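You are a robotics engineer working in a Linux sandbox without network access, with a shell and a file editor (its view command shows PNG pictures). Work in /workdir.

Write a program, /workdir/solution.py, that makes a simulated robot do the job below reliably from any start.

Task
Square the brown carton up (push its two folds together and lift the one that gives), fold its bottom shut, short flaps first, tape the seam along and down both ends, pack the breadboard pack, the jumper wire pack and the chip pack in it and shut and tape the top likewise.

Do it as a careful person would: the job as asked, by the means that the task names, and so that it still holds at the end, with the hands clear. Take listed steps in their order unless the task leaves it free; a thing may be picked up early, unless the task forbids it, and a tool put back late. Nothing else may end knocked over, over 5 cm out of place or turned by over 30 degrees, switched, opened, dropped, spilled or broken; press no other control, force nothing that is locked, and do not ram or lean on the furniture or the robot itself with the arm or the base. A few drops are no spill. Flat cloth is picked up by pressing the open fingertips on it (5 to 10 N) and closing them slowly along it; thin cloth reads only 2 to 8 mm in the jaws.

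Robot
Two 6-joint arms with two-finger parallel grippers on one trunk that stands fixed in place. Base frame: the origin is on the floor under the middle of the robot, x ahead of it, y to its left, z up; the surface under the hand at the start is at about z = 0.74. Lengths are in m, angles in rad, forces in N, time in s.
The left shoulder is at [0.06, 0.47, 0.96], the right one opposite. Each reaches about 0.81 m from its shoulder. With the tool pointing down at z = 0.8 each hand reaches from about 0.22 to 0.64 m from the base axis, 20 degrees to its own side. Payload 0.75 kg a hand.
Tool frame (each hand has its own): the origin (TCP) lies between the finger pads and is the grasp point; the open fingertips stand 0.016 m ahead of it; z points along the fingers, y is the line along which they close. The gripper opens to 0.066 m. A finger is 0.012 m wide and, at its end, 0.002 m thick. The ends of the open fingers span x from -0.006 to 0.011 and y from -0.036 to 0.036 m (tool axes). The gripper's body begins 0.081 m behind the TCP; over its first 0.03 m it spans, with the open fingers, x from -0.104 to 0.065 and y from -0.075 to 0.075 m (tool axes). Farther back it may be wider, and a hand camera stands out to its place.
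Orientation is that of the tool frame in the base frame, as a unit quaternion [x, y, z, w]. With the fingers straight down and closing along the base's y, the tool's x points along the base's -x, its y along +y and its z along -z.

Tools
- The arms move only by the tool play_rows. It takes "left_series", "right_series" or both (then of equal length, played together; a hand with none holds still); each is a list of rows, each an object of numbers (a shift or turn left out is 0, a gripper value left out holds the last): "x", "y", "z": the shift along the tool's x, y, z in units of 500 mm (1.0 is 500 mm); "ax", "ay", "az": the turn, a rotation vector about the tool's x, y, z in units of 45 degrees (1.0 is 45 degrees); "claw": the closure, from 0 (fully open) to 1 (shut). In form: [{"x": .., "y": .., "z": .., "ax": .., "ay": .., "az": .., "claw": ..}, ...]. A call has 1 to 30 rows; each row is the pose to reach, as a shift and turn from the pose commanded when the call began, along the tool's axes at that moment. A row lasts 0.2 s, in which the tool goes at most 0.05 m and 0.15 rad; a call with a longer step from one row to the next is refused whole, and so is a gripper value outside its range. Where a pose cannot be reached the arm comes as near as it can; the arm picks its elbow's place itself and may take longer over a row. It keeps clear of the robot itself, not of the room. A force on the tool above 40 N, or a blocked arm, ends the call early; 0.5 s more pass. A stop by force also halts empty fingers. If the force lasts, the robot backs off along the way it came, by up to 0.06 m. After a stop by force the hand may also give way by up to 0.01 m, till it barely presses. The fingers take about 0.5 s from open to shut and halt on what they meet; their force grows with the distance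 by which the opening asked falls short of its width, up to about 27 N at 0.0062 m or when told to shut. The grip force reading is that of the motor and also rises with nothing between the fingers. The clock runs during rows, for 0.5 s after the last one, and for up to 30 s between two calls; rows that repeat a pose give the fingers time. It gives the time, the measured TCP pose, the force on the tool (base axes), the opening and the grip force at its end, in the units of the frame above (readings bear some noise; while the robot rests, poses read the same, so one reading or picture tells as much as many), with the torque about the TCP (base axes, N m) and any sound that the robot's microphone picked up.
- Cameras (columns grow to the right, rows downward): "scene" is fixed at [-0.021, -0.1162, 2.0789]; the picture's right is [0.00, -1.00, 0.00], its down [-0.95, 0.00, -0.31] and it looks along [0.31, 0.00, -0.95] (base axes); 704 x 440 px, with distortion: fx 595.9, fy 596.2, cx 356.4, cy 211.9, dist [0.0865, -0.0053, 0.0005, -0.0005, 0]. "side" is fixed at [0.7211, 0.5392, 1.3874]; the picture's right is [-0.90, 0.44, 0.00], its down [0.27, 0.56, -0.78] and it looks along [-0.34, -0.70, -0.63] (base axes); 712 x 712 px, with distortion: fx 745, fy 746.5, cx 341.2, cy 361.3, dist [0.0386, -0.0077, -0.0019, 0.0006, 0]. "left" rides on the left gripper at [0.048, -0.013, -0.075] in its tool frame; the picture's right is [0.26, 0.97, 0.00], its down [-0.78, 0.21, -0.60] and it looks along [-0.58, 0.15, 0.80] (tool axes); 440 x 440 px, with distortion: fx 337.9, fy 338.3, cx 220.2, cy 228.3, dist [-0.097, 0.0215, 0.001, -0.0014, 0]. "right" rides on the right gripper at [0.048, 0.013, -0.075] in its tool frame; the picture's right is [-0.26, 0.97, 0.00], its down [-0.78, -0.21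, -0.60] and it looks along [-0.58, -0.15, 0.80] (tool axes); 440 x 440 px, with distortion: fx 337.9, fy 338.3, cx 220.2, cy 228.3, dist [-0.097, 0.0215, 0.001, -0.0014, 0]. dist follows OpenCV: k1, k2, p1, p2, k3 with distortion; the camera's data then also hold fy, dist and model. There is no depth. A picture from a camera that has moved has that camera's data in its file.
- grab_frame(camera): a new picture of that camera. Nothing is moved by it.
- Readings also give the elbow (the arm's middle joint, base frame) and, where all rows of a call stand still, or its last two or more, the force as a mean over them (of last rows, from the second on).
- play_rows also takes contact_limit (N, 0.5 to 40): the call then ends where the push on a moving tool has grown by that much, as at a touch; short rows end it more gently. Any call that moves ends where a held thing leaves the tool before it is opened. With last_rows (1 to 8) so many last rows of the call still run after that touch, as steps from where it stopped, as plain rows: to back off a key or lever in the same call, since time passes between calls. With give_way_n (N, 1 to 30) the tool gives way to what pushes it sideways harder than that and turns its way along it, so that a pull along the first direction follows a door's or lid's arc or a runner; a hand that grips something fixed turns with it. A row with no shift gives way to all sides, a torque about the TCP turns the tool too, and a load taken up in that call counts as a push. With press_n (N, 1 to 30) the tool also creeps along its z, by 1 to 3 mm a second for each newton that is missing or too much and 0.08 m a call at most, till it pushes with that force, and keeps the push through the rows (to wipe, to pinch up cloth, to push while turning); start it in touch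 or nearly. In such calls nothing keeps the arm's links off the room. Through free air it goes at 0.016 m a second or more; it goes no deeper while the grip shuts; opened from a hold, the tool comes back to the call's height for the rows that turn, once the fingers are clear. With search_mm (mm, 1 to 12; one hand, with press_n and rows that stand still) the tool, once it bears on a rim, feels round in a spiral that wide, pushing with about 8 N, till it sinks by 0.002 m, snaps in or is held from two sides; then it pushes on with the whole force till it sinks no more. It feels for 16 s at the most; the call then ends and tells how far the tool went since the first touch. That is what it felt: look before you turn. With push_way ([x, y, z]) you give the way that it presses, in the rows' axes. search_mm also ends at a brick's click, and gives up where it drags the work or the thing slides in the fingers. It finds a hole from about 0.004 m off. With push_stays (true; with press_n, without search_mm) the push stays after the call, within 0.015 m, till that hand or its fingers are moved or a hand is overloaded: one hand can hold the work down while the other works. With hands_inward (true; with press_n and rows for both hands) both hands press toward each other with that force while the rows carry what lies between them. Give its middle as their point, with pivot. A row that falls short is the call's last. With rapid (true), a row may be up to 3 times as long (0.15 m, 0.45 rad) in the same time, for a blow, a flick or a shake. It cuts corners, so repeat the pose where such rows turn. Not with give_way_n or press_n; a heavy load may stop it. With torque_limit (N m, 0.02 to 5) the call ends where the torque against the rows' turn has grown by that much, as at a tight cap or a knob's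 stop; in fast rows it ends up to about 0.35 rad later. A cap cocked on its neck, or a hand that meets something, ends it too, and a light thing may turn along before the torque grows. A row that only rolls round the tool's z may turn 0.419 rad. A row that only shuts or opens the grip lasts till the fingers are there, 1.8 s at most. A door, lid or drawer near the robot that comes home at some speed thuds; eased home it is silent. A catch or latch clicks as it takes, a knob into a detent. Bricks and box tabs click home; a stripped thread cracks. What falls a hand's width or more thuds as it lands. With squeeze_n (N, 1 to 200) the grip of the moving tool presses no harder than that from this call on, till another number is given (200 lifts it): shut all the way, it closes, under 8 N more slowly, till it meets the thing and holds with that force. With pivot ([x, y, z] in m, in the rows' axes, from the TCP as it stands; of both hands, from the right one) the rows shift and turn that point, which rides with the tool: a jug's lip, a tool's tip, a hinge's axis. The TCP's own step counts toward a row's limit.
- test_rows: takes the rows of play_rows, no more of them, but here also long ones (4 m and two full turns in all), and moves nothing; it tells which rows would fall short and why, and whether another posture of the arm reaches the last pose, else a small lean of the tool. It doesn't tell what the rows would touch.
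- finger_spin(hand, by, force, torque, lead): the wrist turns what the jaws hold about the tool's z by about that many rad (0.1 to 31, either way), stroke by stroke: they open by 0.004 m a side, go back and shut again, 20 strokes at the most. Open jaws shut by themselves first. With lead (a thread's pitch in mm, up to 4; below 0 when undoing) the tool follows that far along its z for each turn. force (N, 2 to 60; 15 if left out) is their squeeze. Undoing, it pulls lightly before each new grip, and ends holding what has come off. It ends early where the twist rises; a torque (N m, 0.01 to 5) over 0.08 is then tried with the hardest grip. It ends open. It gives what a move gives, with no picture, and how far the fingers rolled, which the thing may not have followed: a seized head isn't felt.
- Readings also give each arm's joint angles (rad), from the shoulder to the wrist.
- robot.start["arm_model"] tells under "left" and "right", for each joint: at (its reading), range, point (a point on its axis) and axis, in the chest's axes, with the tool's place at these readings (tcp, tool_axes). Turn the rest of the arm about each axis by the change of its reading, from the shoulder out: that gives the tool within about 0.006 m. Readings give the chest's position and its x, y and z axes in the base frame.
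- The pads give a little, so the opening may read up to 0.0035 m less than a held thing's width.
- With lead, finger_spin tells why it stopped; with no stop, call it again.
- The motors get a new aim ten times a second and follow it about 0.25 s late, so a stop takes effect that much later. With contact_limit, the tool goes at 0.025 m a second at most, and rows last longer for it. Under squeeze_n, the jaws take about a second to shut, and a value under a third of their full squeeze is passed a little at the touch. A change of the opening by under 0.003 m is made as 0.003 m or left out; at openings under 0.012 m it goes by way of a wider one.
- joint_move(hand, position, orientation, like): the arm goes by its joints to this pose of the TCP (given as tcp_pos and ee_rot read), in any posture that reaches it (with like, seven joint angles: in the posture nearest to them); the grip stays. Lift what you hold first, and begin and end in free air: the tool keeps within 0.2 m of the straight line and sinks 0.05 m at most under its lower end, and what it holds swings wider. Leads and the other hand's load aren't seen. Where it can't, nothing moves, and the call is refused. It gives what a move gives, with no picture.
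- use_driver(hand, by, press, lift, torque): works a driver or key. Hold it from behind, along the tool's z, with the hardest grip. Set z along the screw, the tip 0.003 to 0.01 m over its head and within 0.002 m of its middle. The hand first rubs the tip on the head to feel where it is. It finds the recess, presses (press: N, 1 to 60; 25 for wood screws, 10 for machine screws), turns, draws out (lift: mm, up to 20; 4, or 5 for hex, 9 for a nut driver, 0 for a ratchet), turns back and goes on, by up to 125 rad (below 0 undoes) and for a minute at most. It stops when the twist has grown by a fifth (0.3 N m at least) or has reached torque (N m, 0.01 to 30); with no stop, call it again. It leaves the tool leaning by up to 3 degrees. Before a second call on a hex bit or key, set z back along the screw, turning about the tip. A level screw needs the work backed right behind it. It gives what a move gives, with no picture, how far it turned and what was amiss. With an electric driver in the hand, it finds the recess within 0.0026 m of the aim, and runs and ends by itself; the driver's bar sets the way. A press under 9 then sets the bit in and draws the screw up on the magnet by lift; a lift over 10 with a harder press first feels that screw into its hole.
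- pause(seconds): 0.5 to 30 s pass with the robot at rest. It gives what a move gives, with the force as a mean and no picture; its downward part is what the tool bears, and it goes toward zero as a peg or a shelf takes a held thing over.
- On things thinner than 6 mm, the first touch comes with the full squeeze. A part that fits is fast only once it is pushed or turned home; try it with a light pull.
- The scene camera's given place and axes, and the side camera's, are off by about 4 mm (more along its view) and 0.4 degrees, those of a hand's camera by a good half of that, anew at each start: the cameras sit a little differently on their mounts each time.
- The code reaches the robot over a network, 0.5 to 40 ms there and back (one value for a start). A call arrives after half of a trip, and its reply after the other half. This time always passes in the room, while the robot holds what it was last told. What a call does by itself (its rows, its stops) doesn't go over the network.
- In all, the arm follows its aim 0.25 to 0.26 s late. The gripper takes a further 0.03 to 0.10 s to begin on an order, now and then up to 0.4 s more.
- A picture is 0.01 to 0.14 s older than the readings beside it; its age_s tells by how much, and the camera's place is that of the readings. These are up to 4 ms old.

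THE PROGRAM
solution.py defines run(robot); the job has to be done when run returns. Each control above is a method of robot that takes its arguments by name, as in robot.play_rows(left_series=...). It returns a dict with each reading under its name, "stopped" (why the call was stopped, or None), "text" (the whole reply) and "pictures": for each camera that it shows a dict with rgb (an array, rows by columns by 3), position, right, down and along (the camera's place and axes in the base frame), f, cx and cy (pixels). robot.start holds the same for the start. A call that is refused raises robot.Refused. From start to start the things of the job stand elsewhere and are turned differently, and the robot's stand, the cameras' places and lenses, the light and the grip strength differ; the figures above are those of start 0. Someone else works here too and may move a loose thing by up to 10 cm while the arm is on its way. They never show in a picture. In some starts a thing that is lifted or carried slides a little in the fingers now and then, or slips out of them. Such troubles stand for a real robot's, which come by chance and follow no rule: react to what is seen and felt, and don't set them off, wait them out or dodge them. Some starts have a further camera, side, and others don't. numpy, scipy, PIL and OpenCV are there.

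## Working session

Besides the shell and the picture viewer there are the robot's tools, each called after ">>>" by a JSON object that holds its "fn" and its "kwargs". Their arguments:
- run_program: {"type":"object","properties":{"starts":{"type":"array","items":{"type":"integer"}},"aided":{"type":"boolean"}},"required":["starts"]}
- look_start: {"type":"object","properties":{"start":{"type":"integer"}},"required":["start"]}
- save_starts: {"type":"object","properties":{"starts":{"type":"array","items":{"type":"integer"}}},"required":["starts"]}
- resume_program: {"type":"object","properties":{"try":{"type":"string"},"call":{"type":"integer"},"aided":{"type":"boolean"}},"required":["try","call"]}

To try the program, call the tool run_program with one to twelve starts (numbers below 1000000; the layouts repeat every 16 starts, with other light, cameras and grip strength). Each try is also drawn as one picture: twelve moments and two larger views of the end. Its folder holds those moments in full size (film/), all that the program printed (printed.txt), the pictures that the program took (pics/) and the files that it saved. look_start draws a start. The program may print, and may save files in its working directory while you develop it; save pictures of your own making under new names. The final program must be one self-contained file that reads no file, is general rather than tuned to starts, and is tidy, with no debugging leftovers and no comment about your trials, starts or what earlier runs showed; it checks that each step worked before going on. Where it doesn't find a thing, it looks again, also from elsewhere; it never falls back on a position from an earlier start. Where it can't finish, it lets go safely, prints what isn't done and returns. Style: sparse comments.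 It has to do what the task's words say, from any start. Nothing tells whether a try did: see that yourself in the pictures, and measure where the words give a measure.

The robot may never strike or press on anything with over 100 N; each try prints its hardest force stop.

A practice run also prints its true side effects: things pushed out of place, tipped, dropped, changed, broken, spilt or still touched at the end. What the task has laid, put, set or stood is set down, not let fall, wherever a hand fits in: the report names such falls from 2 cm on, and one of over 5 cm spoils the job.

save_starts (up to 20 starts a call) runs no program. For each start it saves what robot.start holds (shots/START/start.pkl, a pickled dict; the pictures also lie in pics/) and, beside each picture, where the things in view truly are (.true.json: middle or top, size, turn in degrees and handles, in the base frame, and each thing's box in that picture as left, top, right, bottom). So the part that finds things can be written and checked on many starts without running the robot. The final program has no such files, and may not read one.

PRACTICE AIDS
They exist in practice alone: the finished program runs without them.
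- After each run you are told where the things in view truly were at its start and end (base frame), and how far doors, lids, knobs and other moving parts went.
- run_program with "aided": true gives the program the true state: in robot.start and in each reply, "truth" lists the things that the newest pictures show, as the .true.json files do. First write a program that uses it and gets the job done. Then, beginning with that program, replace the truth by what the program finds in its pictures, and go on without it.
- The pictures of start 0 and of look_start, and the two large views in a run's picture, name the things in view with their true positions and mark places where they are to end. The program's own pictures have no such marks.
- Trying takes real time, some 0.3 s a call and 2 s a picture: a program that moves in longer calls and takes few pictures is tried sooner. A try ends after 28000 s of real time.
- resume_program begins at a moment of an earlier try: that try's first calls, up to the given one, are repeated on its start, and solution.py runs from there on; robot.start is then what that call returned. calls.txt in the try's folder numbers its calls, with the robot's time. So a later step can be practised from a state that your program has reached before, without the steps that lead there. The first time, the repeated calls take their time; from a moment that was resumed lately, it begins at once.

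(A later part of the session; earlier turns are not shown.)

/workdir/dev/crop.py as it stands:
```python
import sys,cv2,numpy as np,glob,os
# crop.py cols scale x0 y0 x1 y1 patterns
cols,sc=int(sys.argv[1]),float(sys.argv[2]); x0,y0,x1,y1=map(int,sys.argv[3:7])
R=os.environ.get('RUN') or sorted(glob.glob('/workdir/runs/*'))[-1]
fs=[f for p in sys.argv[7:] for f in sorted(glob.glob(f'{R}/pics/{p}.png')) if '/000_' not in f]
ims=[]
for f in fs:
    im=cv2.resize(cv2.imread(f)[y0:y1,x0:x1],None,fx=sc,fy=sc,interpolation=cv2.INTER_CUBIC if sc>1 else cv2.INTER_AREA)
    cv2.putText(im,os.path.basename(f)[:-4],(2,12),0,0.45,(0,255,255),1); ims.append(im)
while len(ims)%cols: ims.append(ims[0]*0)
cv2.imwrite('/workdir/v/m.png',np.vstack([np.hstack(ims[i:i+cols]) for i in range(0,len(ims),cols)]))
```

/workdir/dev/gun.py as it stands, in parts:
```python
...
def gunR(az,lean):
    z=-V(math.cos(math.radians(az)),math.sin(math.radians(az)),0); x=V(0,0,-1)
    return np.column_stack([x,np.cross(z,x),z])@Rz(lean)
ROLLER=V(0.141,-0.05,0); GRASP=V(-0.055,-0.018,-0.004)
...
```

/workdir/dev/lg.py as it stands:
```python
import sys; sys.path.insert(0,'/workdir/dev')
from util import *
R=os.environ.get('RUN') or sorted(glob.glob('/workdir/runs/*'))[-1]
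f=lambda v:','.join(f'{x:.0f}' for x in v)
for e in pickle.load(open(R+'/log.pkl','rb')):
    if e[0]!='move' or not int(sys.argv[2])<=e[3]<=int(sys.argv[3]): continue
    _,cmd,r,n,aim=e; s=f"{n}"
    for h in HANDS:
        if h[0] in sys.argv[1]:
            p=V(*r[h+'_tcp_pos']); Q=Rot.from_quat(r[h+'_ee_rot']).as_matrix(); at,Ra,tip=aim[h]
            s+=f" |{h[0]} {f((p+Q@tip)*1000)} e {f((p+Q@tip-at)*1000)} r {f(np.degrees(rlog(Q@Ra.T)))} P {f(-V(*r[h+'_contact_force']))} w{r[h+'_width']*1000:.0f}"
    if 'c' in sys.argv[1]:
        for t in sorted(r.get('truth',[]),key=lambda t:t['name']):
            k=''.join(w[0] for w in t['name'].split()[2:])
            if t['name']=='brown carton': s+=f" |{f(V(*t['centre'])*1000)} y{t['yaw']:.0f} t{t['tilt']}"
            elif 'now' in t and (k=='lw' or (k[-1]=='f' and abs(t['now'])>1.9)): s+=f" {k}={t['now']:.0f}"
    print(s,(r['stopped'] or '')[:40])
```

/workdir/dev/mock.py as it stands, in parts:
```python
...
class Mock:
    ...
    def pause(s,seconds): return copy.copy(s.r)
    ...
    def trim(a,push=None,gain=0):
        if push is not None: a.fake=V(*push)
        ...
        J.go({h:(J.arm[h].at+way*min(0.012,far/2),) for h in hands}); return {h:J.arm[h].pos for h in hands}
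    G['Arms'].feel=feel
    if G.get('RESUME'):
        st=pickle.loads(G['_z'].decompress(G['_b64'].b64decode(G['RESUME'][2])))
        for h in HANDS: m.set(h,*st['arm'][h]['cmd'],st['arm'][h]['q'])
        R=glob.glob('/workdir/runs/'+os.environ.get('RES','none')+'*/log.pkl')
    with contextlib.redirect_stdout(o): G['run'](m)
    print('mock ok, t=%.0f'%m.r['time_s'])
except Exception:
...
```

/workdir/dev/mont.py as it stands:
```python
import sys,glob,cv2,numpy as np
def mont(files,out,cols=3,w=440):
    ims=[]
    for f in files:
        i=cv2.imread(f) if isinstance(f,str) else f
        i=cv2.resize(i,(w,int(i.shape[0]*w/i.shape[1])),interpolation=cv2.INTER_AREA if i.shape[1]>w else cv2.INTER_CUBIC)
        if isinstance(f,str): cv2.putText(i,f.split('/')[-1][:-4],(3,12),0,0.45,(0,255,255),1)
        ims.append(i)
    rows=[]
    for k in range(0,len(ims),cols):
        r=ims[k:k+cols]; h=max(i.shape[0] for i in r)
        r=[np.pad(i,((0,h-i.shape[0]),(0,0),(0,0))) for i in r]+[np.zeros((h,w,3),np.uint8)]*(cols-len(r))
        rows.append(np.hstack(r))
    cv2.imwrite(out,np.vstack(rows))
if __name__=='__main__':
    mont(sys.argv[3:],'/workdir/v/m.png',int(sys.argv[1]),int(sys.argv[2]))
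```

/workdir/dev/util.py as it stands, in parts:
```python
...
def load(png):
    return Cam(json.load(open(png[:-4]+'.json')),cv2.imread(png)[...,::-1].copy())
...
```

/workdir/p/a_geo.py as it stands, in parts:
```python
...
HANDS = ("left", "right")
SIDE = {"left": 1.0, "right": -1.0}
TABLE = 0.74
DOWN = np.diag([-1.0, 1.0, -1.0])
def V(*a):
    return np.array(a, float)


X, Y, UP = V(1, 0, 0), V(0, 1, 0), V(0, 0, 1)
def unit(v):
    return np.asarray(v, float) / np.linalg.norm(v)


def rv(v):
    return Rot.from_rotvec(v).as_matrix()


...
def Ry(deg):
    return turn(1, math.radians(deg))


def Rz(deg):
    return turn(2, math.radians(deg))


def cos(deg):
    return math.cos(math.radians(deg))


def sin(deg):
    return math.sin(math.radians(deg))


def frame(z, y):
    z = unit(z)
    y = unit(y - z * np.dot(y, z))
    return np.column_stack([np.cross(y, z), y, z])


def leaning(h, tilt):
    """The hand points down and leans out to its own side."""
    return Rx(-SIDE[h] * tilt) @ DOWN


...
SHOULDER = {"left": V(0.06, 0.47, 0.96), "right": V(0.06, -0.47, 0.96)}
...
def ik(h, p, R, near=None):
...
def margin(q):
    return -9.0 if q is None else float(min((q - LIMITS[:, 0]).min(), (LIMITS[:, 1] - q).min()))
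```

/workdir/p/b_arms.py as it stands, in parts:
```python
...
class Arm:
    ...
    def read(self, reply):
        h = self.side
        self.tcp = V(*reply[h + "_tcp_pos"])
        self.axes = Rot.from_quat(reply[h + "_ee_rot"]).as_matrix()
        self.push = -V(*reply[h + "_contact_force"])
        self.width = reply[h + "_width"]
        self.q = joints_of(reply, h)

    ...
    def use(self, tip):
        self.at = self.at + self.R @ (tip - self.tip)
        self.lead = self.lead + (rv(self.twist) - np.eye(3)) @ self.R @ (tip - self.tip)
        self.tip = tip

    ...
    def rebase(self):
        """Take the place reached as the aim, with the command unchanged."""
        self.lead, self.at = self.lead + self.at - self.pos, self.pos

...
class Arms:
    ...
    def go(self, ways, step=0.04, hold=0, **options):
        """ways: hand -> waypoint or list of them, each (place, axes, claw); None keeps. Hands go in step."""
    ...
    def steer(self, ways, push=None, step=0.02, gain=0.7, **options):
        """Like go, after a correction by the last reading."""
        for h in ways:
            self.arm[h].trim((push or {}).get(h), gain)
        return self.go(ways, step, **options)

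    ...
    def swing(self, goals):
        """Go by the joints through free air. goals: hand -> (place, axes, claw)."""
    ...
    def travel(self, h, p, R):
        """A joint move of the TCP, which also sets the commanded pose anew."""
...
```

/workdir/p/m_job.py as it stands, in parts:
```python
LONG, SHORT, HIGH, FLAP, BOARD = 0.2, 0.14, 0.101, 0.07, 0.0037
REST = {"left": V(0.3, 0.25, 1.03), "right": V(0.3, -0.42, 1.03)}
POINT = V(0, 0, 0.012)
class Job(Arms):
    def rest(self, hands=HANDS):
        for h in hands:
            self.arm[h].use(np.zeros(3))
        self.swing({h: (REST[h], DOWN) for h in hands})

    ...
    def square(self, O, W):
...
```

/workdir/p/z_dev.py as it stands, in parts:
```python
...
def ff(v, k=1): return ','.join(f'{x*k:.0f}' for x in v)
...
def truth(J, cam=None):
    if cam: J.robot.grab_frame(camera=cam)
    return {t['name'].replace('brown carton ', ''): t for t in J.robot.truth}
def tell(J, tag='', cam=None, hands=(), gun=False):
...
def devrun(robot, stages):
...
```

```bash
cd /workdir && cat > /tmp/r.py <<'E'
import sys; sys.path.insert(0,'/workdir/dev')
from util import *
exec(open('/workdir/dev/gun.py').read())
TG=Ry(-40)@DOWN
def at(r,lean,az): G=gunR(az,lean); return r+G@(GRASP-ROLLER),G@TG
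print('lean+30 handle dir',-gunR(0,30)[:,0],'tool z',at(V(0,0,0),0,0)[1][:,2])
for az in (0,20,40,60,90,120,150,180):
  s=''
  for c in ((0.36,-0.1),(0.36,-0.17),(0.36,-0.24),(0.42,-0.1),(0.42,-0.17)):
    t=V(-math.sin(math.radians(az)),math.cos(math.radians(az)),0); worst=9;dm=0;q5=9
    for z in (0.915,0.848):
      for u,dz,lean in ((-0.115,-0.05,-10),(-0.11,0.012,0),(0,0.012,20),(0.11,0.012,45),(0.115,-0.05,50),(0.115,-0.05,20)):
        p,R=at(V(*c,z+dz)+t*u,-lean if (-gunR(az,30)[:,0])@t<0 else lean,az); q=ik('right',p,R)
        dm=max(dm,np.linalg.norm(p-R[:,2]*0.2-SHOULDER['right'])); worst=min(worst,margin(q))
        if q is not None: q5=min(q5,abs(q[4]))
    s+=f' | d{dm:.2f} m{worst:.2f} w{q5:.2f}'
  print(az,s)
E
python3 /tmp/r.py
```

```text
lean+30 handle dir [-0.     0.5    0.866] tool z [ 0.766   0.     -0.6428]
0  | d0.74 m-9.00 w0.58 | d0.67 m-9.00 w0.40 | d0.61 m-9.00 w0.24 | d0.76 m-9.00 w0.45 | d0.69 m-9.00 w0.28
20  | d0.66 m-9.00 w0.15 | d0.59 m0.16 w0.25 | d0.53 m0.12 w0.47 | d0.66 m-9.00 w0.18 | d0.60 m0.00 w0.29
40  | d0.56 m0.17 w0.44 | d0.50 m0.47 w0.53 | d0.44 m0.31 w0.61 | d0.56 m0.28 w0.51 | d0.50 m0.28 w0.58
60  | d0.48 m-0.02 w0.44 | d0.47 m-0.08 w0.38 | d0.46 m0.40 w0.38 | d0.53 m-0.03 w0.39 | d0.52 m0.33 w0.35
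90  | d0.59 m0.34 w0.18 | d0.57 m0.23 w0.32 | d0.55 m0.09 w0.60 | d0.64 m-9.00 w0.31 | d0.62 m-9.00 w0.23
120  | d0.68 m-9.00 w0.73 | d0.65 m-9.00 w1.19 | d0.63 m-9.00 w1.43 | d0.73 m-9.00 w0.92 | d0.70 m-9.00 w1.22
150  | d0.74 m-9.00 w1.53 | d0.70 m-9.00 w1.66 | d0.66 m-9.00 w1.78 | d0.79 m-9.00 w1.57 | d0.75 m-9.00 w1.69
180  | d0.76 m-9.00 w1.98 | d0.71 m-9.00 w2.05 | d0.66 m-9.00 w2.09 | d0.80 m-9.00 w2.10 | d0.75 m-9.00 w2.17
```

```bash
cd /workdir && cat >> p/m_job.py <<'E'
    def clasp_pose(self, h, W, roll, tilt):
        inward = -SIDE[h] * Y
        z = inward * cos(tilt) - UP * sin(tilt)
        return W @ Ry(roll) @ frame(z, Y * 0 + np.cross(z, -(UP * cos(tilt) + inward * sin(tilt))))

    def clasp(self, c, W, roll, tilt, ends=LONG / 2 + BOARD):
        """Take the carton between the fingertips of both hands, by its end walls."""
        u = W[:, 1]
        for a in self.arm.values():
            a.use(V(0, 0, 0.014))
        pose = {h: self.clasp_pose(h, W, roll, tilt) for h in HANDS}
        self.swing({h: (c + SIDE[h] * u * (ends + 0.06) + UP * 0.12, pose[h], 0.25) for h in HANDS})
        self.steer({h: (c + SIDE[h] * u * (ends + 0.03),) for h in HANDS}, step=0.03)
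        self.steer({h: (c + SIDE[h] * u * (ends + 0.012),) for h in HANDS})
        self.steer({h: (c + SIDE[h] * u * ends,) for h in HANDS}, step=0.006)
        for _ in range(4):
            self.carry([(c, W, roll, tilt)], step=0.006)

    def carry(self, way, step=0.02, force=7.0, ends=LONG / 2 + BOARD):
        L, R = self.left, self.right
        u = unit(L.at - R.at)
        drift = (L.at - L.pos + R.at - R.pos) @ u / 2
        lack = np.clip((force - (R.push - L.push) @ u / 2) * 0.0018, -0.008, 0.008)
        for h, a in self.arm.items():
            along = a.lead @ u
            a.trim()
            a.lead = a.lead + u * (along + 0.7 * (drift - SIDE[h] * lack) - a.lead @ u)
            a.lead = rv(np.cross(u, way[-1][1][:, 1])) @ a.lead
        self.go({h: [(c + SIDE[h] * W[:, 1] * ends, self.clasp_pose(h, W, roll, tilt)) for c, W, roll, tilt in way] for h in HANDS}, step)

    def unclasp(self):
        u = unit(self.left.at - self.right.at)
        for a in self.arm.values():
            a.rebase()
            a.lead, a.twist = a.lead - u * (a.lead @ u), np.zeros(3)
        self.go({h: (a.at + SIDE[h] * u * 0.012,) for h, a in self.arm.items()}, 0.005)
        self.go({h: [(a.at + SIDE[h] * u * 0.04,), (a.at + SIDE[h] * u * 0.06 + UP * 0.12,)] for h, a in self.arm.items()})

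    def flap_point(self, c, out, reach, radius, angle):
        """A point on a flap's outer face; c is the middle of the rim."""
        return c + out * (reach - radius * sin(angle)) + UP * radius * cos(angle)

    def fold_short(self, c, W):
        u, v = W[:, 1], W[:, 0]
        hinge = c - UP * 0.0045 + v * 0.015
        at = lambda h, r, angle: self.flap_point(hinge, SIDE[h] * u, LONG / 2, r, angle)
        for a in self.arm.values():
            a.use(POINT)
        self.swing({h: (at(h, 0.06, -35) + UP * 0.08, W @ leaning(h, 25), 1) for h in HANDS})
        self.steer({h: (at(h, 0.06, -25),) for h in HANDS})
        self.steer({h: (at(h, 0.055, -10),) for h in HANDS})
        for angle in range(10, 141, 20):
            k = np.clip((angle - 50) / 70, 0, 1)
            self.steer({h: (at(h, 0.052 - 0.017 * k, angle - 4), W @ leaning(h, 25 - 15 * k)) for h in HANDS}, step=0.01)
            if angle > 80: tell(self, angle, hands=HANDS)
        self.go({h: (a.at + UP * 0.13,) for h, a in self.arm.items()})

    def fold_long(self, c, W):
        u, v = W[:, 1], W[:, 0]
        out = {"left": v, "right": -v}
        at = lambda h, r, angle: (self.flap_point(c, out[h], SHORT / 2, r, angle) + SIDE[h] * u * 0.012
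                                  + out[h] * 0.010 * cos(angle) + UP * 0.004 * sin(angle))
        self.swing({h: (at(h, 0.06, -30) + UP * 0.06 + SIDE[h] * u * 0.04, W @ leaning(h, 42), 1) for h in HANDS})
        self.steer({h: (at(h, 0.06, -20),) for h in HANDS})
        self.steer({h: (at(h, 0.055, -8),) for h in HANDS})
        for angle in range(10, 91, 20):
            self.steer({h: (at(h, 0.052, angle),) for h in HANDS}, step=0.01)
        self.steer({h: () for h in HANDS}, push={h: -UP * 5 for h in HANDS})
        tell(self, "long", "side", hands=HANDS)
        self.go({h: (a.at + UP * 0.09 + SIDE[h] * u * 0.04,) for h, a in self.arm.items()})

E
cat > dev/x.py <<'E'
def s_home(J):
    for h in HANDS: J.travel(h, REST[h], DOWN)
def s_square(J):
    t=truth(J,'scene')['brown carton']; J.square(V(*t['centre'][:2],TABLE),Rz(t['yaw']+90))
def s_turn(J):
    t=truth(J,'side')['brown carton']; W=Rz(t['yaw']+90); c=V(*t['centre'][:2],0.818)-W[:,1]*0.007
    J.clasp(c,W,0,32); tell(J,'clasp','side',hands=HANDS)
    c2=V(0.37,-0.17,0.895); I=np.eye(3)
    J.carry([(c+UP*0.03,W,0,32)]); J.carry([(c2,I,0,32)])
    for r in (30,60,90): J.carry([(c2,I,r,32-r*0.25)])
    tell(J,'turned','side',hands=HANDS)
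    J.carry([(c2-UP*0.025,I,90,10)]); J.carry([(c2-UP*0.034,I,90,10)],step=0.005); tell(J,'down',hands=HANDS)
    J.unclasp(); tell(J,'free','side')
def boxpose(J):
    T=truth(J,'side'); T.update(truth(J,'scene')); t=T['brown carton']; W=Rz(t['yaw']+90)
    if W[1,1]<0: W=W@Rz(180)
    f=V(*t['centre']); s=np.sign((V(0.37,-0.17,0)-f)@W[:,0]); c=f+s*W[:,0]*0.0718
    print(ff(c,1000),t['yaw'],t['tilt']); return c,W
def s_yaw(J):
    c,W=boxpose(J)
    J.clasp(c,W,0,45); J.carry([(c+UP*0.015,W,0,45)])
    for a in (13,26,40): J.carry([(V(0.38,-0.18,c[2]+0.015),Rz(a),0,45)])
    J.carry([(V(0.38,-0.18,c[2]),Rz(a),0,45)],step=0.005); J.unclasp()
    J.c,J.W=V(0.38,-0.18,c[2]+HIGH/2),Rz(40); tell(J,'yawed','side')
def s_short(J):
    J.fold_short(J.c,J.W); tell(J,'short','side')
def s_long(J):
    J.fold_long(J.c,J.W); J.rest(); tell(J,'long','side')
def run(robot): devrun(robot,[('home',s_home),('square',s_square),('turn',s_turn),('yaw',s_yaw),('short',s_short),('long',s_long)][:3])
E
./mk dev/x.py 28 end turn; python3 dev/mock.py 6
```

```text
resume 028_start6 66
mock ok, t=23
```

>>> {"fn": "resume_program", "kwargs": {"try": "028_start6", "call": 66, "aided": true}}

```text
start 6: the program ran to its end; ended at 83 s after 21 calls; force stops 0; side effects: none; picture: runs/029_start6/film.png
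truly, at the start (base frame, m): brown carton middle [0.311, -0.117, 0.742], turned -91.0 degrees; breadboard pack middle [0.513, 0.094, 0.75], turned -108.0 degrees; brown carton inside top [0.267, -0.116, 0.813], turned -91.0 degrees; jumper wire pack middle [0.334, 0.111, 0.753], turned 100.0 degrees; chip pack middle [0.224, 0.051, 0.752], turned 103.0 degrees; brown carton back wall middle [0.308, -0.257, 0.751], turned to 178.0 degrees (shut 90.0, open 0.0); brown carton back top flap middle [0.395, -0.259, 0.751], turned to 0.0 degrees (shut 90.0, open 0.0); brown carton back bottom flap middle [0.222, -0.255, 0.751], turned to 0.0 degrees (shut 90.0, open 0.0); brown carton front top flap middle [0.398, -0.119, 0.742], turned to 0.0 degrees (shut 90.0, open 0.0); brown carton left wall middle [0.312, -0.087, 0.748], turned to 2.0 degrees (shut 90.0, open 0.0); brown carton left top flap middle [0.394, -0.089, 0.748], turned to 0.0 degrees (shut 90.0, open 0.0); brown carton front bottom flap middle [0.225, -0.115, 0.742], turned to 0.0 degrees (shut 90.0, open 0.0); brown carton left bottom flap middle [0.23, -0.085, 0.748], turned to 0.0 degrees (shut 90.0, open 0.0); red tape gun middle [0.502, -0.425, 0.769], turned 23.0 degrees; red meter lead middle [0.57, 0.408, 0.806]; black meter lead middle [0.577, 0.406, 0.806]
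truly, at the end (base frame, m): brown carton middle [0.315, -0.05, 0.742], turned -92.0 degrees; breadboard pack middle [0.513, 0.094, 0.75], turned -108.0 degrees; brown carton inside top [0.271, -0.049, 0.813], turned -92.0 degrees; jumper wire pack middle [0.334, 0.111, 0.753], turned 100.0 degrees; chip pack middle [0.217, 0.087, 0.752], turned 91.0 degrees; brown carton back top flap middle [0.398, -0.152, 0.845], turned to 1.2 degrees (shut 90.0, open 0.0); brown carton left top flap middle [0.4, -0.002, 0.795], turned to 1.5 degrees (shut 90.0, open 0.0); brown carton back wall middle [0.311, -0.148, 0.846], turned to 134.2 degrees (shut 90.0, open 0.0); brown carton left wall middle [0.318, 0.002, 0.795], turned to 45.8 degrees (shut 90.0, open 0.0); brown carton right top flap middle [0.391, -0.204, 0.792], turned to 0.2 degrees (shut 90.0, open 0.0); brown carton front top flap middle [0.402, -0.054, 0.742], turned to 0.1 degrees (shut 90.0, open 0.0); brown carton back bottom flap middle [0.225, -0.144, 0.846], turned to 0.0 degrees (shut 90.0, open 0.0); brown carton left bottom flap middle [0.235, 0.005, 0.795], turned to 0.2 degrees (shut 90.0, open 0.0); brown carton right bottom flap middle [0.227, -0.197, 0.792], turned to -0.0 degrees (shut 90.0, open 0.0); red tape gun middle [0.502, -0.425, 0.769], turned 23.0 degrees; brown carton front bottom flap middle [0.229, -0.047, 0.742], turned to 0.7 degrees (shut 90.0, open 0.0)
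truly, parts that move: brown carton back wall turns from 90 (shut) to 0 (open) degrees: 178 at the start, 45 to 178 on the way, 134.2 at the end; brown carton back top flap turns from 90 (shut) to 0 (open) degrees: 0 at the start, 0 to 2.3 on the way, 1.2 at the end; brown carton back bottom flap turns from 90 (shut) to 0 (open) degrees: 0 at the start, 0 to 0 on the way, 0 at the end; brown carton front top flap turns from 90 (shut) to 0 (open) degrees: 0 at the start, 0 to 1.1 on the way, 0.1 at the end; brown carton left wall turns from 90 (shut) to 0 (open) degrees: 2 at the start, 2 to 135.1 on the way, 45.8 at the end; brown carton left top flap turns from 90 (shut) to 0 (open) degrees: 0 at the start, 0 to 1.5 on the way, 1.5 at the end; brown carton front bottom flap turns from 90 (shut) to 0 (open) degrees: 0 at the start, 0 to 0.7 on the way, 0.7 at the end; brown carton left bottom flap turns from 90 (shut) to 0 (open) degrees: 0 at the start, 0 to 0.2 on the way, 0.2 at the end
<clasp@76> lw=49 | 320,-173,776 y-95 t20 | L 325,-104,819 e -1,-17,1 P 2,-4,-2 | R 315,-277,817 e -0,18,-1 P -0,1,2 
<turned@82> lw=46 | 317,-62,742 y-94 t0 | L 373,-115,900 e 3,-49,5 P -1,0,-1 | R 374,-225,897 e 4,49,2 P -1,0,-0 
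<down@84> lw=27 | 315,-53,742 y-93 t0 | L 370,-124,862 e 0,-58,1 P 4,-6,-4 | R 372,-218,861 e 2,56,0 P 3,4,-2 
<free@87> lw=46 | 315,-50,742 y-92 t0
```

```bash
cd /workdir && python3 dev/lg.py lrc 67 78 | sed 's/ w[0-9]*//g'; python3 dev/crop.py 3 0.8 150 100 650 550 '*_side'
```

```text
68 |l 330,-23,929 e 1,4,-9 r 1,1,0 P 3,-2,-0 |r 311,-354,937 e -1,0,-1 r -0,0,1 P -1,0,-1 |321,-184,742 y-93 t0 lw=84 
69 |l 325,-55,816 e -2,2,-2 r 0,0,-0 P 1,-2,-1 |r 314,-325,819 e 1,-0,1 r 0,0,-0 P -0,0,-1 |321,-184,742 y-93 t0 lw=84 
70 |l 325,-75,817 e -2,0,-1 r 0,0,-0 P 2,-2,-2 |r 314,-307,818 e -1,-0,-0 r 0,0,0 P 0,-0,-3 |321,-184,742 y-93 t0 lw=84 
71 |l 327,-86,818 e 1,1,-0 r -0,-0,-0 P 1,-3,-2 |r 315,-296,816 e -1,-1,-2 r -0,0,0 P 0,2,0 |321,-180,742 y-94 t0 lw=84 
72 |l 334,-87,815 e 8,1,-3 r 0,-0,1 P 1,-6,-3 |r 317,-294,816 e 2,1,-2 r -0,0,-1 P 1,3,1 |319,-180,749 y-95 t4 lw=80 
73 |l 324,-94,816 e -2,-6,-2 r 0,-0,0 P 1,-2,-1 |r 314,-289,816 e -2,5,-2 r -0,1,-0 P 1,2,1 |319,-177,764 y-95 t13 lw=65 
74 |l 325,-99,821 e -1,-12,3 r -0,0,0 P 2,-4,-2 |r 313,-283,817 e -2,12,-1 r 0,1,0 P 1,2,1 |320,-175,771 y-95 t17 lw=57 
75 |l 325,-104,819 e -1,-17,1 r 0,0,-0 P 2,-4,-2 |r 315,-277,817 e -0,18,-1 r 0,-0,0 P -0,1,2 |320,-173,776 y-95 t20 lw=49 
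77 |l 323,-107,828 e -3,-20,-20 r 2,1,0 P -0,-1,2 |r 318,-273,846 e 2,22,-2 r -0,-0,-0 P -0,1,3 |319,-168,785 y-96 t26 lw=43 
78 |l 370,-95,885 e -0,-29,-10 r 1,0,-0 P -0,-1,2 |r 370,-249,892 e -0,25,-3 r -0,0,0 P 1,1,2 |336,-145,799 y-95 t32 lw=42 
```

View /workdir/v/m.png

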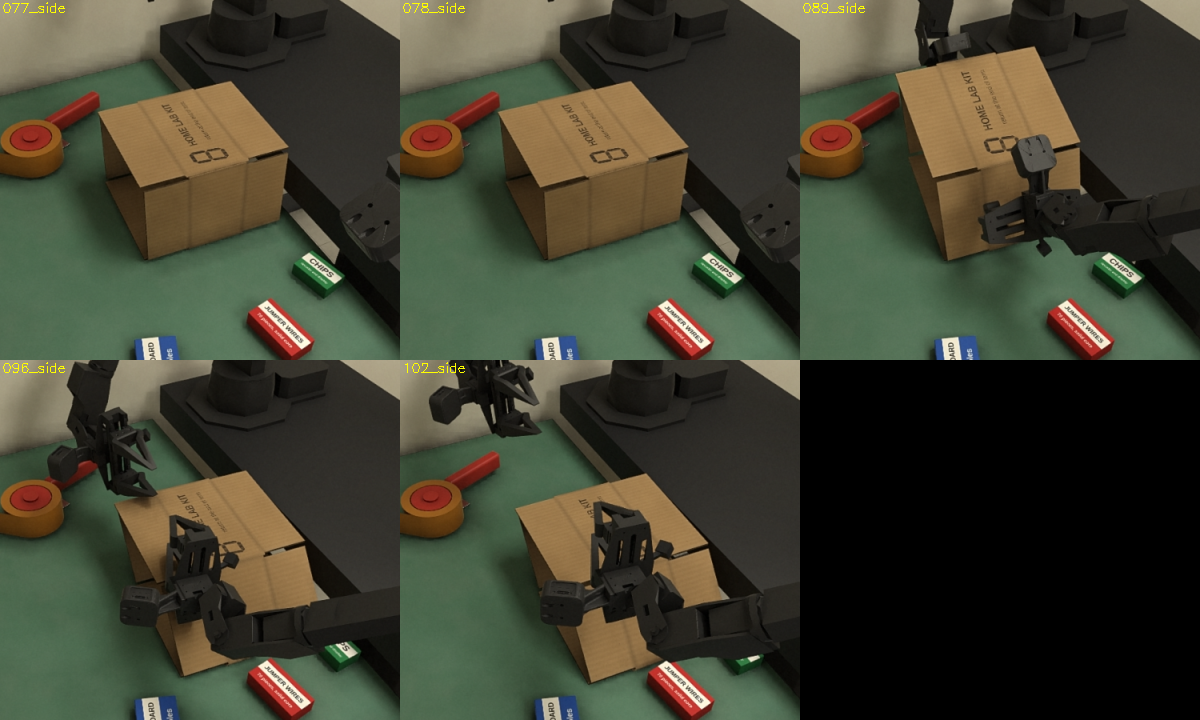

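```bash
cd /workdir
python3 - <<'E'
s=open('/workdir/dev/x.py').read()
i=s.index('def s_turn'); j=s.index('def boxpose')
s=s[:i]+'''def s_turn(J):
    t=truth(J,'side')['brown carton']; W=Rz(t['yaw']+90); c=V(*t['centre'][:2],0.826)-W[:,1]*0.008
    J.clasp(c,W,90,0); tell(J,'clasp','side',hands=HANDS)
    c2=V(0.37,-0.17,0.905); I=np.eye(3)
    J.carry([(c+UP*0.03,W,90,0)]); tell(J,'up',hands=HANDS); J.carry([(c2,I,90,0)])
    J.robot.pause(seconds=3); tell(J,'wait','side',hands=HANDS)
    for r in (30,60,90): J.carry([(c2,I,90+r,-r*0.3)])
    tell(J,'turned','side',hands=HANDS)
    J.carry([(c2-UP*0.035,I,180,-27)]); J.carry([(c2-UP*0.044,I,180,-27)],step=0.005); tell(J,'down',hands=HANDS)
    J.unclasp(); tell(J,'free','side')
'''+s[j:]
open('/workdir/dev/x.py','w').write(s)
E
./mk dev/x.py 28 end turn; python3 dev/mock.py 6
```

```text
resume 028_start6 66
mock ok, t=23
```

>>> {"fn": "resume_program", "kwargs": {"try": "028_start6", "call": 66, "aided": true}}

```text
start 6: the program ran to its end; ended at 87 s after 23 calls; force stops 0; side effects: none; picture: runs/030_start6/film.png
truly, at the start (base frame, m): brown carton middle [0.311, -0.117, 0.742], turned -91.0 degrees; breadboard pack middle [0.513, 0.094, 0.75], turned -108.0 degrees; brown carton inside top [0.267, -0.116, 0.813], turned -91.0 degrees; jumper wire pack middle [0.334, 0.111, 0.753], turned 100.0 degrees; chip pack middle [0.224, 0.051, 0.752], turned 103.0 degrees; brown carton back wall middle [0.308, -0.257, 0.751], turned to 178.0 degrees (shut 90.0, open 0.0); brown carton back top flap middle [0.395, -0.259, 0.751], turned to 0.0 degrees (shut 90.0, open 0.0); brown carton back bottom flap middle [0.222, -0.255, 0.751], turned to 0.0 degrees (shut 90.0, open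 0.0); brown carton front top flap middle [0.398, -0.119, 0.742], turned to 0.0 degrees (shut 90.0, open 0.0); brown carton left wall middle [0.312, -0.087, 0.748], turned to 2.0 degrees (shut 90.0, open 0.0); brown carton left top flap middle [0.394, -0.089, 0.748], turned to 0.0 degrees (shut 90.0, open 0.0); brown carton front bottom flap middle [0.225, -0.115, 0.742], turned to 0.0 degrees (shut 90.0, open 0.0); brown carton left bottom flap middle [0.23, -0.085, 0.748], turned to 0.0 degrees (shut 90.0, open 0.0); red tape gun middle [0.502, -0.425, 0.769], turned 23.0 degrees; red meter lead middle [0.57, 0.408, 0.806]; black meter lead middle [0.577, 0.406, 0.806]
truly, at the end (base frame, m): brown carton middle [0.313, -0.178, 0.861], turned -55.0 degrees; breadboard pack middle [0.513, 0.094, 0.75], turned -108.0 degrees; brown carton inside top [0.372, -0.137, 0.906], turned -55.0 degrees; jumper wire pack middle [0.334, 0.111, 0.753], turned 100.0 degrees; chip pack middle [0.224, 0.051, 0.752], turned 103.0 degrees; brown carton left bottom flap middle [0.327, -0.084, 0.944], turned to 0.2 degrees (shut 90.0, open 0.0); brown carton right bottom flap middle [0.441, -0.252, 0.944], turned to -0.0 degrees (shut 90.0, open 0.0); brown carton left wall middle [0.327, -0.083, 0.861], turned to 63.2 degrees (shut 90.0, open 0.0); brown carton right wall middle [0.441, -0.252, 0.861], turned to 63.2 degrees (shut 90.0, open 0.0); brown carton front bottom flap middle [0.313, -0.178, 0.948], turned to 0.1 degrees (shut 90.0, open 0.0); brown carton back bottom flap middle [0.455, -0.157, 0.948], turned to 0.0 degrees (shut 90.0, open 0.0); brown carton back wall middle [0.455, -0.157, 0.861], turned to 116.8 degrees (shut 90.0, open 0.0); brown carton left top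 flap middle [0.327, -0.083, 0.779], turned to 0.0 degrees (shut 90.0, open 0.0); brown carton right top flap middle [0.441, -0.252, 0.779], turned to -0.0 degrees (shut 90.0, open 0.0); brown carton front top flap middle [0.314, -0.178, 0.775], turned to 0.6 degrees (shut 90.0, open 0.0); red tape gun middle [0.502, -0.425, 0.769], turned 23.0 degrees
truly, parts that move: brown carton back wall turns from 90 (shut) to 0 (open) degrees: 178 at the start, 89 to 178 on the way, 116.8 at the end; brown carton back top flap turns from 90 (shut) to 0 (open) degrees: 0 at the start, 0 to 0.5 on the way, 0.4 at the end; brown carton back bottom flap turns from 90 (shut) to 0 (open) degrees: 0 at the start, 0 to 0 on the way, 0 at the end; brown carton front top flap turns from 90 (shut) to 0 (open) degrees: 0 at the start, 0 to 1.3 on the way, 0.6 at the end; brown carton left wall turns from 90 (shut) to 0 (open) degrees: 2 at the start, 2 to 91 on the way, 63.2 at the end; brown carton left top flap turns from 90 (shut) to 0 (open) degrees: 0 at the start, 0 to 0 on the way, 0 at the end; brown carton front bottom flap turns from 90 (shut) to 0 (open) degrees: 0 at the start, 0 to 0.1 on the way, 0.1 at the end; brown carton left bottom flap turns from 90 (shut) to 0 (open) degrees: 0 at the start, 0 to 0.2 on the way, 0.2 at the end
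<clasp@76> lw=90 | 322,-189,742 y-95 t0 | L 331,-87,824 e 5,2,-2 P -2,-8,-2 | R 314,-295,825 e -1,0,-1 P 1,10,1 
<up@77> lw=87 | 317,-189,765 y-93 t3 | L 322,-87,843 e -4,2,-13 P -2,-3,4 | R 313,-295,853 e -2,0,-3 P -1,5,2 
<wait@80> lw=89 | 367,-171,816 y-90 t1 | L 369,-68,896 e -1,-2,-9 P -1,-6,3 | R 368,-277,901 e -2,-4,-4 P 1,7,2 
<turned@84> lw=60 | 301,-170,861 y-61 t90 | L 346,-72,912 e -24,-6,7 P 1,-1,-0 | R 358,-268,904 e -12,6,-1 P 0,1,2 
<down@86> lw=51 | 317,-168,861 y-53 t90 | L 369,-81,865 e -1,-15,4 P 2,-4,-1 | R 370,-257,863 e -0,16,2 P 2,1,-1 
<free@89> lw=63 | 313,-178,861 y-55 t90
```

```bash
cd /workdir && python3 dev/lg.py lrc 75 87 | sed 's/ w[0-9]*//g'; python3 dev/crop.py 4 0.8 100 50 600 500 '*_side'
```

```text
75 |l 331,-87,824 e 5,2,-2 r -0,-0,0 P -2,-8,-2 |r 314,-295,825 e -1,0,-1 r -0,1,0 P 1,10,1 |322,-189,742 y-95 t0 lw=90 
77 |l 322,-87,843 e -4,2,-13 r 1,0,-0 P -2,-3,4 |r 313,-295,853 e -2,0,-3 r -0,1,1 P -1,5,2 |317,-189,765 y-93 t3 lw=87 
78 |l 369,-68,896 e -1,-2,-9 r 1,1,-0 P -1,-6,3 |r 368,-277,901 e -2,-4,-4 r -0,1,-1 P 1,7,2 |366,-171,814 y-90 t1 lw=89 
79 |l 369,-68,898 e -1,-1,-7 r 1,1,0 P -1,-7,3 |r 369,-277,902 e -1,-4,-3 r -0,1,-1 P -1,7,2 |367,-171,816 y-90 t1 lw=89 
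81 |l 379,-64,907 e 9,3,2 r -0,-1,1 P -3,-7,2 |r 376,-277,907 e 6,-3,2 r 0,-1,-0 P -1,8,2 |333,-168,837 y-90 t29 lw=91 
82 |l 372,-62,903 e 2,5,-2 r 0,-0,0 P -2,-8,3 |r 372,-280,904 e 2,-6,-1 r -0,-0,-1 P -2,10,3 |295,-168,869 y-88 t59 lw=89 
83 |l 346,-72,912 e -24,-6,7 r -1,0,-2 P 1,-1,-0 |r 358,-268,904 e -12,6,-1 r -0,1,2 P 0,1,2 |301,-170,861 y-61 t90 lw=60 
85 |l 363,-78,884 e -7,-12,14 r -1,-0,-1 P 2,-4,-1 |r 367,-265,876 e -3,9,6 r -0,-1,1 P 2,1,-1 |302,-168,861 y-58 t90 lw=56 
86 |l 369,-81,865 e -1,-15,4 r -1,-0,-0 P 2,-4,-1 |r 370,-257,863 e -0,16,2 r -0,-1,0 P 2,1,-1 |317,-168,861 y-53 t90 lw=51 
87 |l 368,-68,851 e -1,1,-14 r 2,1,-0 P -3,3,3 |r 369,-269,862 e -1,1,-1 r -0,1,0 P 3,0,-1 |313,-178,861 y-55 t90 lw=62 
```

View /workdir/v/m.png

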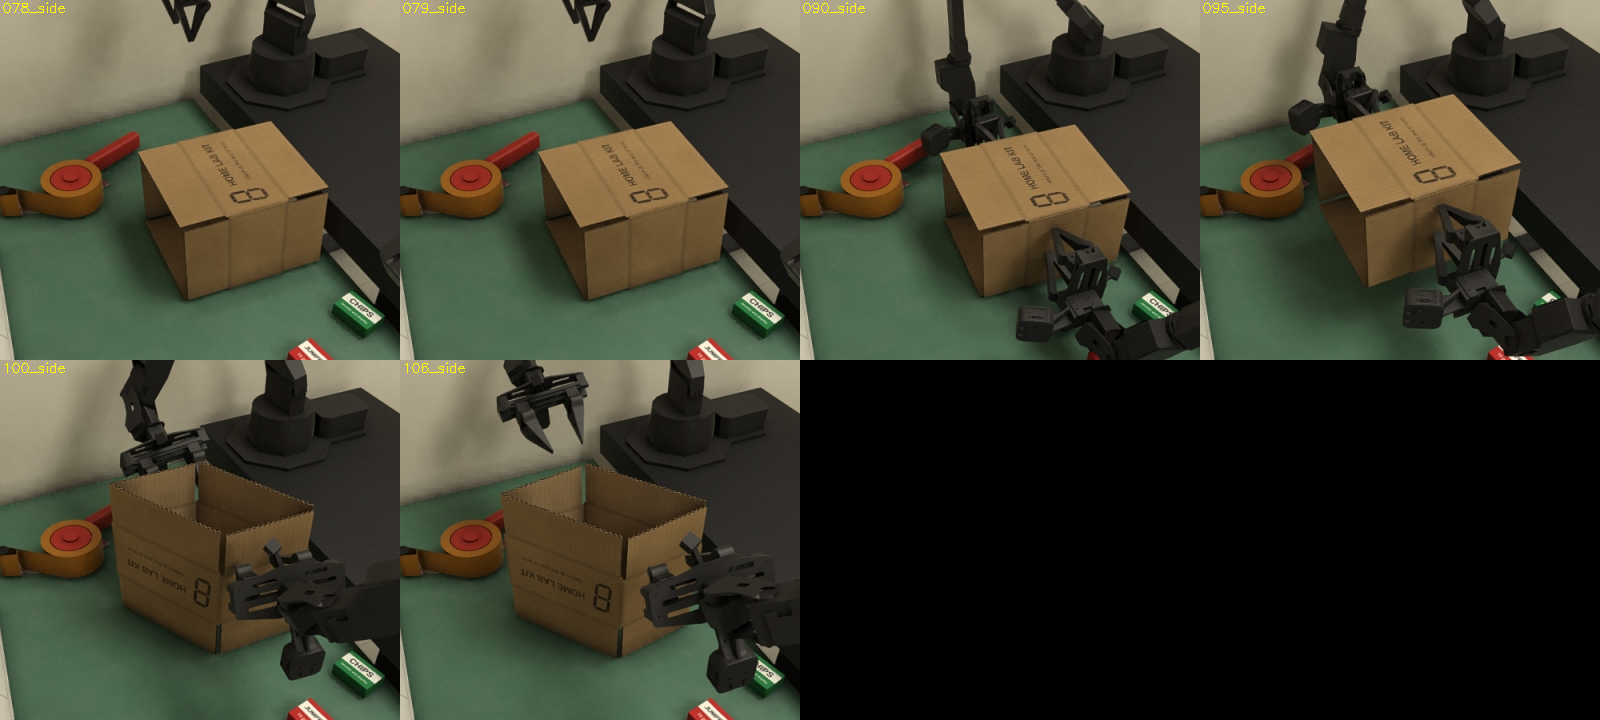

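```bash
cd /workdir && python3 - <<'E'
import pickle,numpy as np
np.set_printoptions(precision=2,suppress=True)
for e in pickle.load(open('runs/030_start6/log.pkl','rb')):
    if e[0]=='move' and 77<=e[3]<=86: print(e[3],round(e[2]['time_s'],1),np.array(e[2]['left_joint angles']),np.array(e[2]['right_joint angles']))
E
```

```text
77 70.9 [ 0.9   0.91  0.    1.64  2.31  1.13 -1.14] [-0.16  0.69  0.    2.42  1.45  1.57 -1.52]
78 72.5 [ 0.81  0.79  0.    1.65  2.24  1.07 -1.03] [-0.07  0.55  0.    2.26  1.52  1.58 -1.22]
79 76.0 [ 0.81  0.79  0.    1.65  2.24  1.07 -1.03] [-0.07  0.55  0.    2.25  1.52  1.58 -1.22]
81 77.8 [ 0.84  0.7   0.    1.74  2.4   0.94 -0.61] [-0.06  0.45  0.    2.35  1.62  1.48 -0.72]
82 79.4 [0.87 0.6  0.   1.76 2.25 0.68 0.06] [-0.04  0.29  0.    2.39  1.56  1.27 -0.07]
83 81.1 [0.87 0.57 0.   1.61 1.61 0.65 1.15] [0.04 0.22 0.   2.27 1.27 1.2  0.72]
85 82.3 [0.86 0.66 0.   1.57 1.68 0.64 1.06] [0.05 0.32 0.   2.26 1.34 1.16 0.61]
86 83.7 [0.86 0.71 0.   1.54 1.7  0.63 1.03] [0.07 0.36 0.   2.26 1.38 1.13 0.56]
```

```bash
cd /workdir && python3 - <<'E'
s=open('/workdir/dev/x.py').read()
i=s.index('def s_turn'); j=s.index('def boxpose')
s=s[:i]+'''def s_turn(J):
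    t=truth(J,'side')['brown carton']; W=Rz(t['yaw']+90); c=V(*t['centre'][:2],0.826)-W[:,1]*0.008
    J.clasp(c,W,90,0); I=np.eye(3)
    J.carry([(c+UP*0.03,W,90,0)]); J.carry([(V(0.36,-0.16,0.88),I,90,0)])
    c2=V(0.36,-0.16,0.9)
    for r in range(15,91,15): J.carry([(c2,I,90+r,-r/9)],step=0.012)
    tell(J,'turned',hands=HANDS)
    J.carry([(c2-UP*0.028,I,180,-10)],step=0.01); J.carry([(c2-UP*0.038,I,180,-10)],step=0.005); tell(J,'down',hands=HANDS)
    J.unclasp(); tell(J,'free','side')
'''+s[j:]
s=s.replace("J.clasp(c,W,0,45); J.carry([(c+UP*0.015,W,0,45)])","J.clasp(c+UP*0.01,W,0,12); J.carry([(c+UP*0.025,W,0,12)])")
s=s.replace("for a in (13,26,40): J.carry([(V(0.38,-0.18,c[2]+0.015),Rz(a),0,45)])","for a in (10,20,30,40): J.carry([(V(0.39,-0.18,c[2]+0.025),Rz(a),0,12)],step=0.012); tell(J,a,hands=HANDS)")
s=s.replace("J.carry([(V(0.38,-0.18,c[2]),Rz(a),0,45)],step=0.005)","J.carry([(V(0.39,-0.18,c[2]+0.01),Rz(a),0,12)],step=0.005)").replace("V(0.38,-0.18,c[2]+HIGH/2)","V(0.39,-0.18,c[2]+HIGH/2)")
s=s.replace("[:3])","[:4])").replace("def s_yaw(J):\n","def s_yaw(J):\n    J.rest()\n")
open('/workdir/dev/x.py','w').write(s)
E
./mk dev/x.py 28 end turn; python3 dev/mock.py 6
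```

```text
resume 028_start6 66
 | L 368,-119,767 e 13,-37,-0 P 0,0,0 | R 412,-241,767 e -13,37,-0 P 0,0,0 
<30@103> lw=2 | 311,-117,742 y-91 t0 | L 360,-129,767 e 22,-39,-0 P 0,0,0 | R 420,-231,767 e -22,39,-0 P 0,0,0 
<40@104> lw=2 | 311,-117,742 y-91 t0 | L 356,-139,767 e 32,-39,-0 P 0,0,0 | R 424,-221,767 e -32,39,-0 P 0,0,0 

  File "/workdir/solution.py", line 521, in s_yaw
    J.carry([(V(0.39,-0.18,c[2]+0.01),Rz(a),0,12)],step=0.005); J.unclasp()
                                                                ~~~~~~~~~^^
  File "/workdir/solution.py", line 415, in unclasp
    self.go({h: [(a.at + SIDE[h] * u * 0.04,), (a.at + SIDE[h] * u * 0.06 + UP * 0.12,)] for h, a in self.arm.items()})
    ~~~~~~~^^^^^^^^^^^^^^^^^^^^^^^^^^^^^^^^^^^^^^^^^^^^^^^^^^^^^^^^^^^^^^^^^^^^^^^^^^^^^^^^^^^^^^^^^^^^^^^^^^^^^^^^^^^^
  File "/workdir/solution.py", line 237, in go
    return self.play({h: path + path[-1:] * hold for h, path in paths.items()}, **options)
           ~~~~~~~~~^^^^^^^^^^^^^^^^^^^^^^^^^^^^^^^^^^^^^^^^^^^^^^^^^^^^^^^^^^^^^^^^^^^^^^
  File "/workdir/solution.py", line 195, in play
    raise Trouble(f"the {h} arm cannot reach {np.round(p, 3)}")
Trouble: the right arm cannot reach [ 0.463 -0.267  0.755]
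```

```bash
cd /workdir && python3 - <<'E'
s=open('/workdir/dev/x.py').read()
s=s.replace("    c,W=boxpose(J)\n","    boxpose(J); c,W=V(0.347,-0.16,0.861),np.eye(3)\n")
open('/workdir/dev/x.py','w').write(s)
s=open('/workdir/dev/mock.py').read()
s=s.replace("    G['Arms'].feel=feel\n","    G['Arms'].feel=feel\n    oc=G['Job'].carry\n    def carry(J,*a,**k):\n        for x in J.arm.values(): x.lead=x.lead*0\n        return oc(J,*a,**k)\n    G['Job'].carry=carry\n")
open('/workdir/dev/mock.py','w').write(s)
E
./mk dev/x.py 28 end turn; python3 dev/mock.py 6
```

```text
resume 028_start6 66
17,742 y-91 t0 | L 356,-88,886 e 2,-5,-0 P 0,0,0 | R 424,-272,886 e -2,5,-0 P 0,0,0 
<30@103> lw=2 | 311,-117,742 y-91 t0 | L 341,-95,886 e 3,-5,-0 P 0,0,0 | R 439,-265,886 e -3,5,-0 P 0,0,0 
<40@104> lw=2 | 311,-117,742 y-91 t0 | L 327,-105,886 e 4,-4,-0 P 0,0,0 | R 453,-255,886 e -4,4,-0 P 0,0,0 

  File "/workdir/solution.py", line 521, in s_yaw
    J.carry([(V(0.39,-0.18,c[2]+0.01),Rz(a),0,12)],step=0.005); J.unclasp()
                                                                ~~~~~~~~~^^
  File "/workdir/solution.py", line 415, in unclasp
    self.go({h: [(a.at + SIDE[h] * u * 0.04,), (a.at + SIDE[h] * u * 0.06 + UP * 0.12,)] for h, a in self.arm.items()})
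    ~~~~~~~^^^^^^^^^^^^^^^^^^^^^^^^^^^^^^^^^^^^^^^^^^^^^^^^^^^^^^^^^^^^^^^^^^^^^^^^^^^^^^^^^^^^^^^^^^^^^^^^^^^^^^^^^^^^
  File "/workdir/solution.py", line 237, in go
    return self.play({h: path + path[-1:] * hold for h, path in paths.items()}, **options)
           ~~~~~~~~~^^^^^^^^^^^^^^^^^^^^^^^^^^^^^^^^^^^^^^^^^^^^^^^^^^^^^^^^^^^^^^^^^^^^^^
  File "/workdir/solution.py", line 195, in play
    raise Trouble(f"the {h} arm cannot reach {np.round(p, 3)}")
Trouble: the right arm cannot reach [ 0.508 -0.321  0.994]
```

```bash
cd /workdir && python3 - <<'E'
s=open('/workdir/p/m_job.py').read()
s=s.replace("[(a.at + SIDE[h] * u * 0.04,), (a.at + SIDE[h] * u * 0.06 + UP * 0.12,)]","[(a.at + SIDE[h] * u * 0.025,), (a.at + SIDE[h] * u * 0.03 + UP * 0.12, rv(np.cross(UP, u) * -0.4 * SIDE[h]) @ a.R)]")
open('/workdir/p/m_job.py','w').write(s)
E
sed -i 's/0\.39,-0\.18/0.375,-0.18/g' dev/x.py; ./mk dev/x.py 28 end turn; python3 dev/mock.py 6 v | tail -3 | cut -c1-200
```

```text
resume 028_start6 66
<40@104> lw=2 | 311,-117,742 y-91 t0 | L 312,-105,886 e 4,-4,-0 P 0,0,0 | R 438,-255,886 e -4,4,-0 P 0,0,0 
<yawed@108> lw=2 | 311,-117,742 y-91 t0 
```

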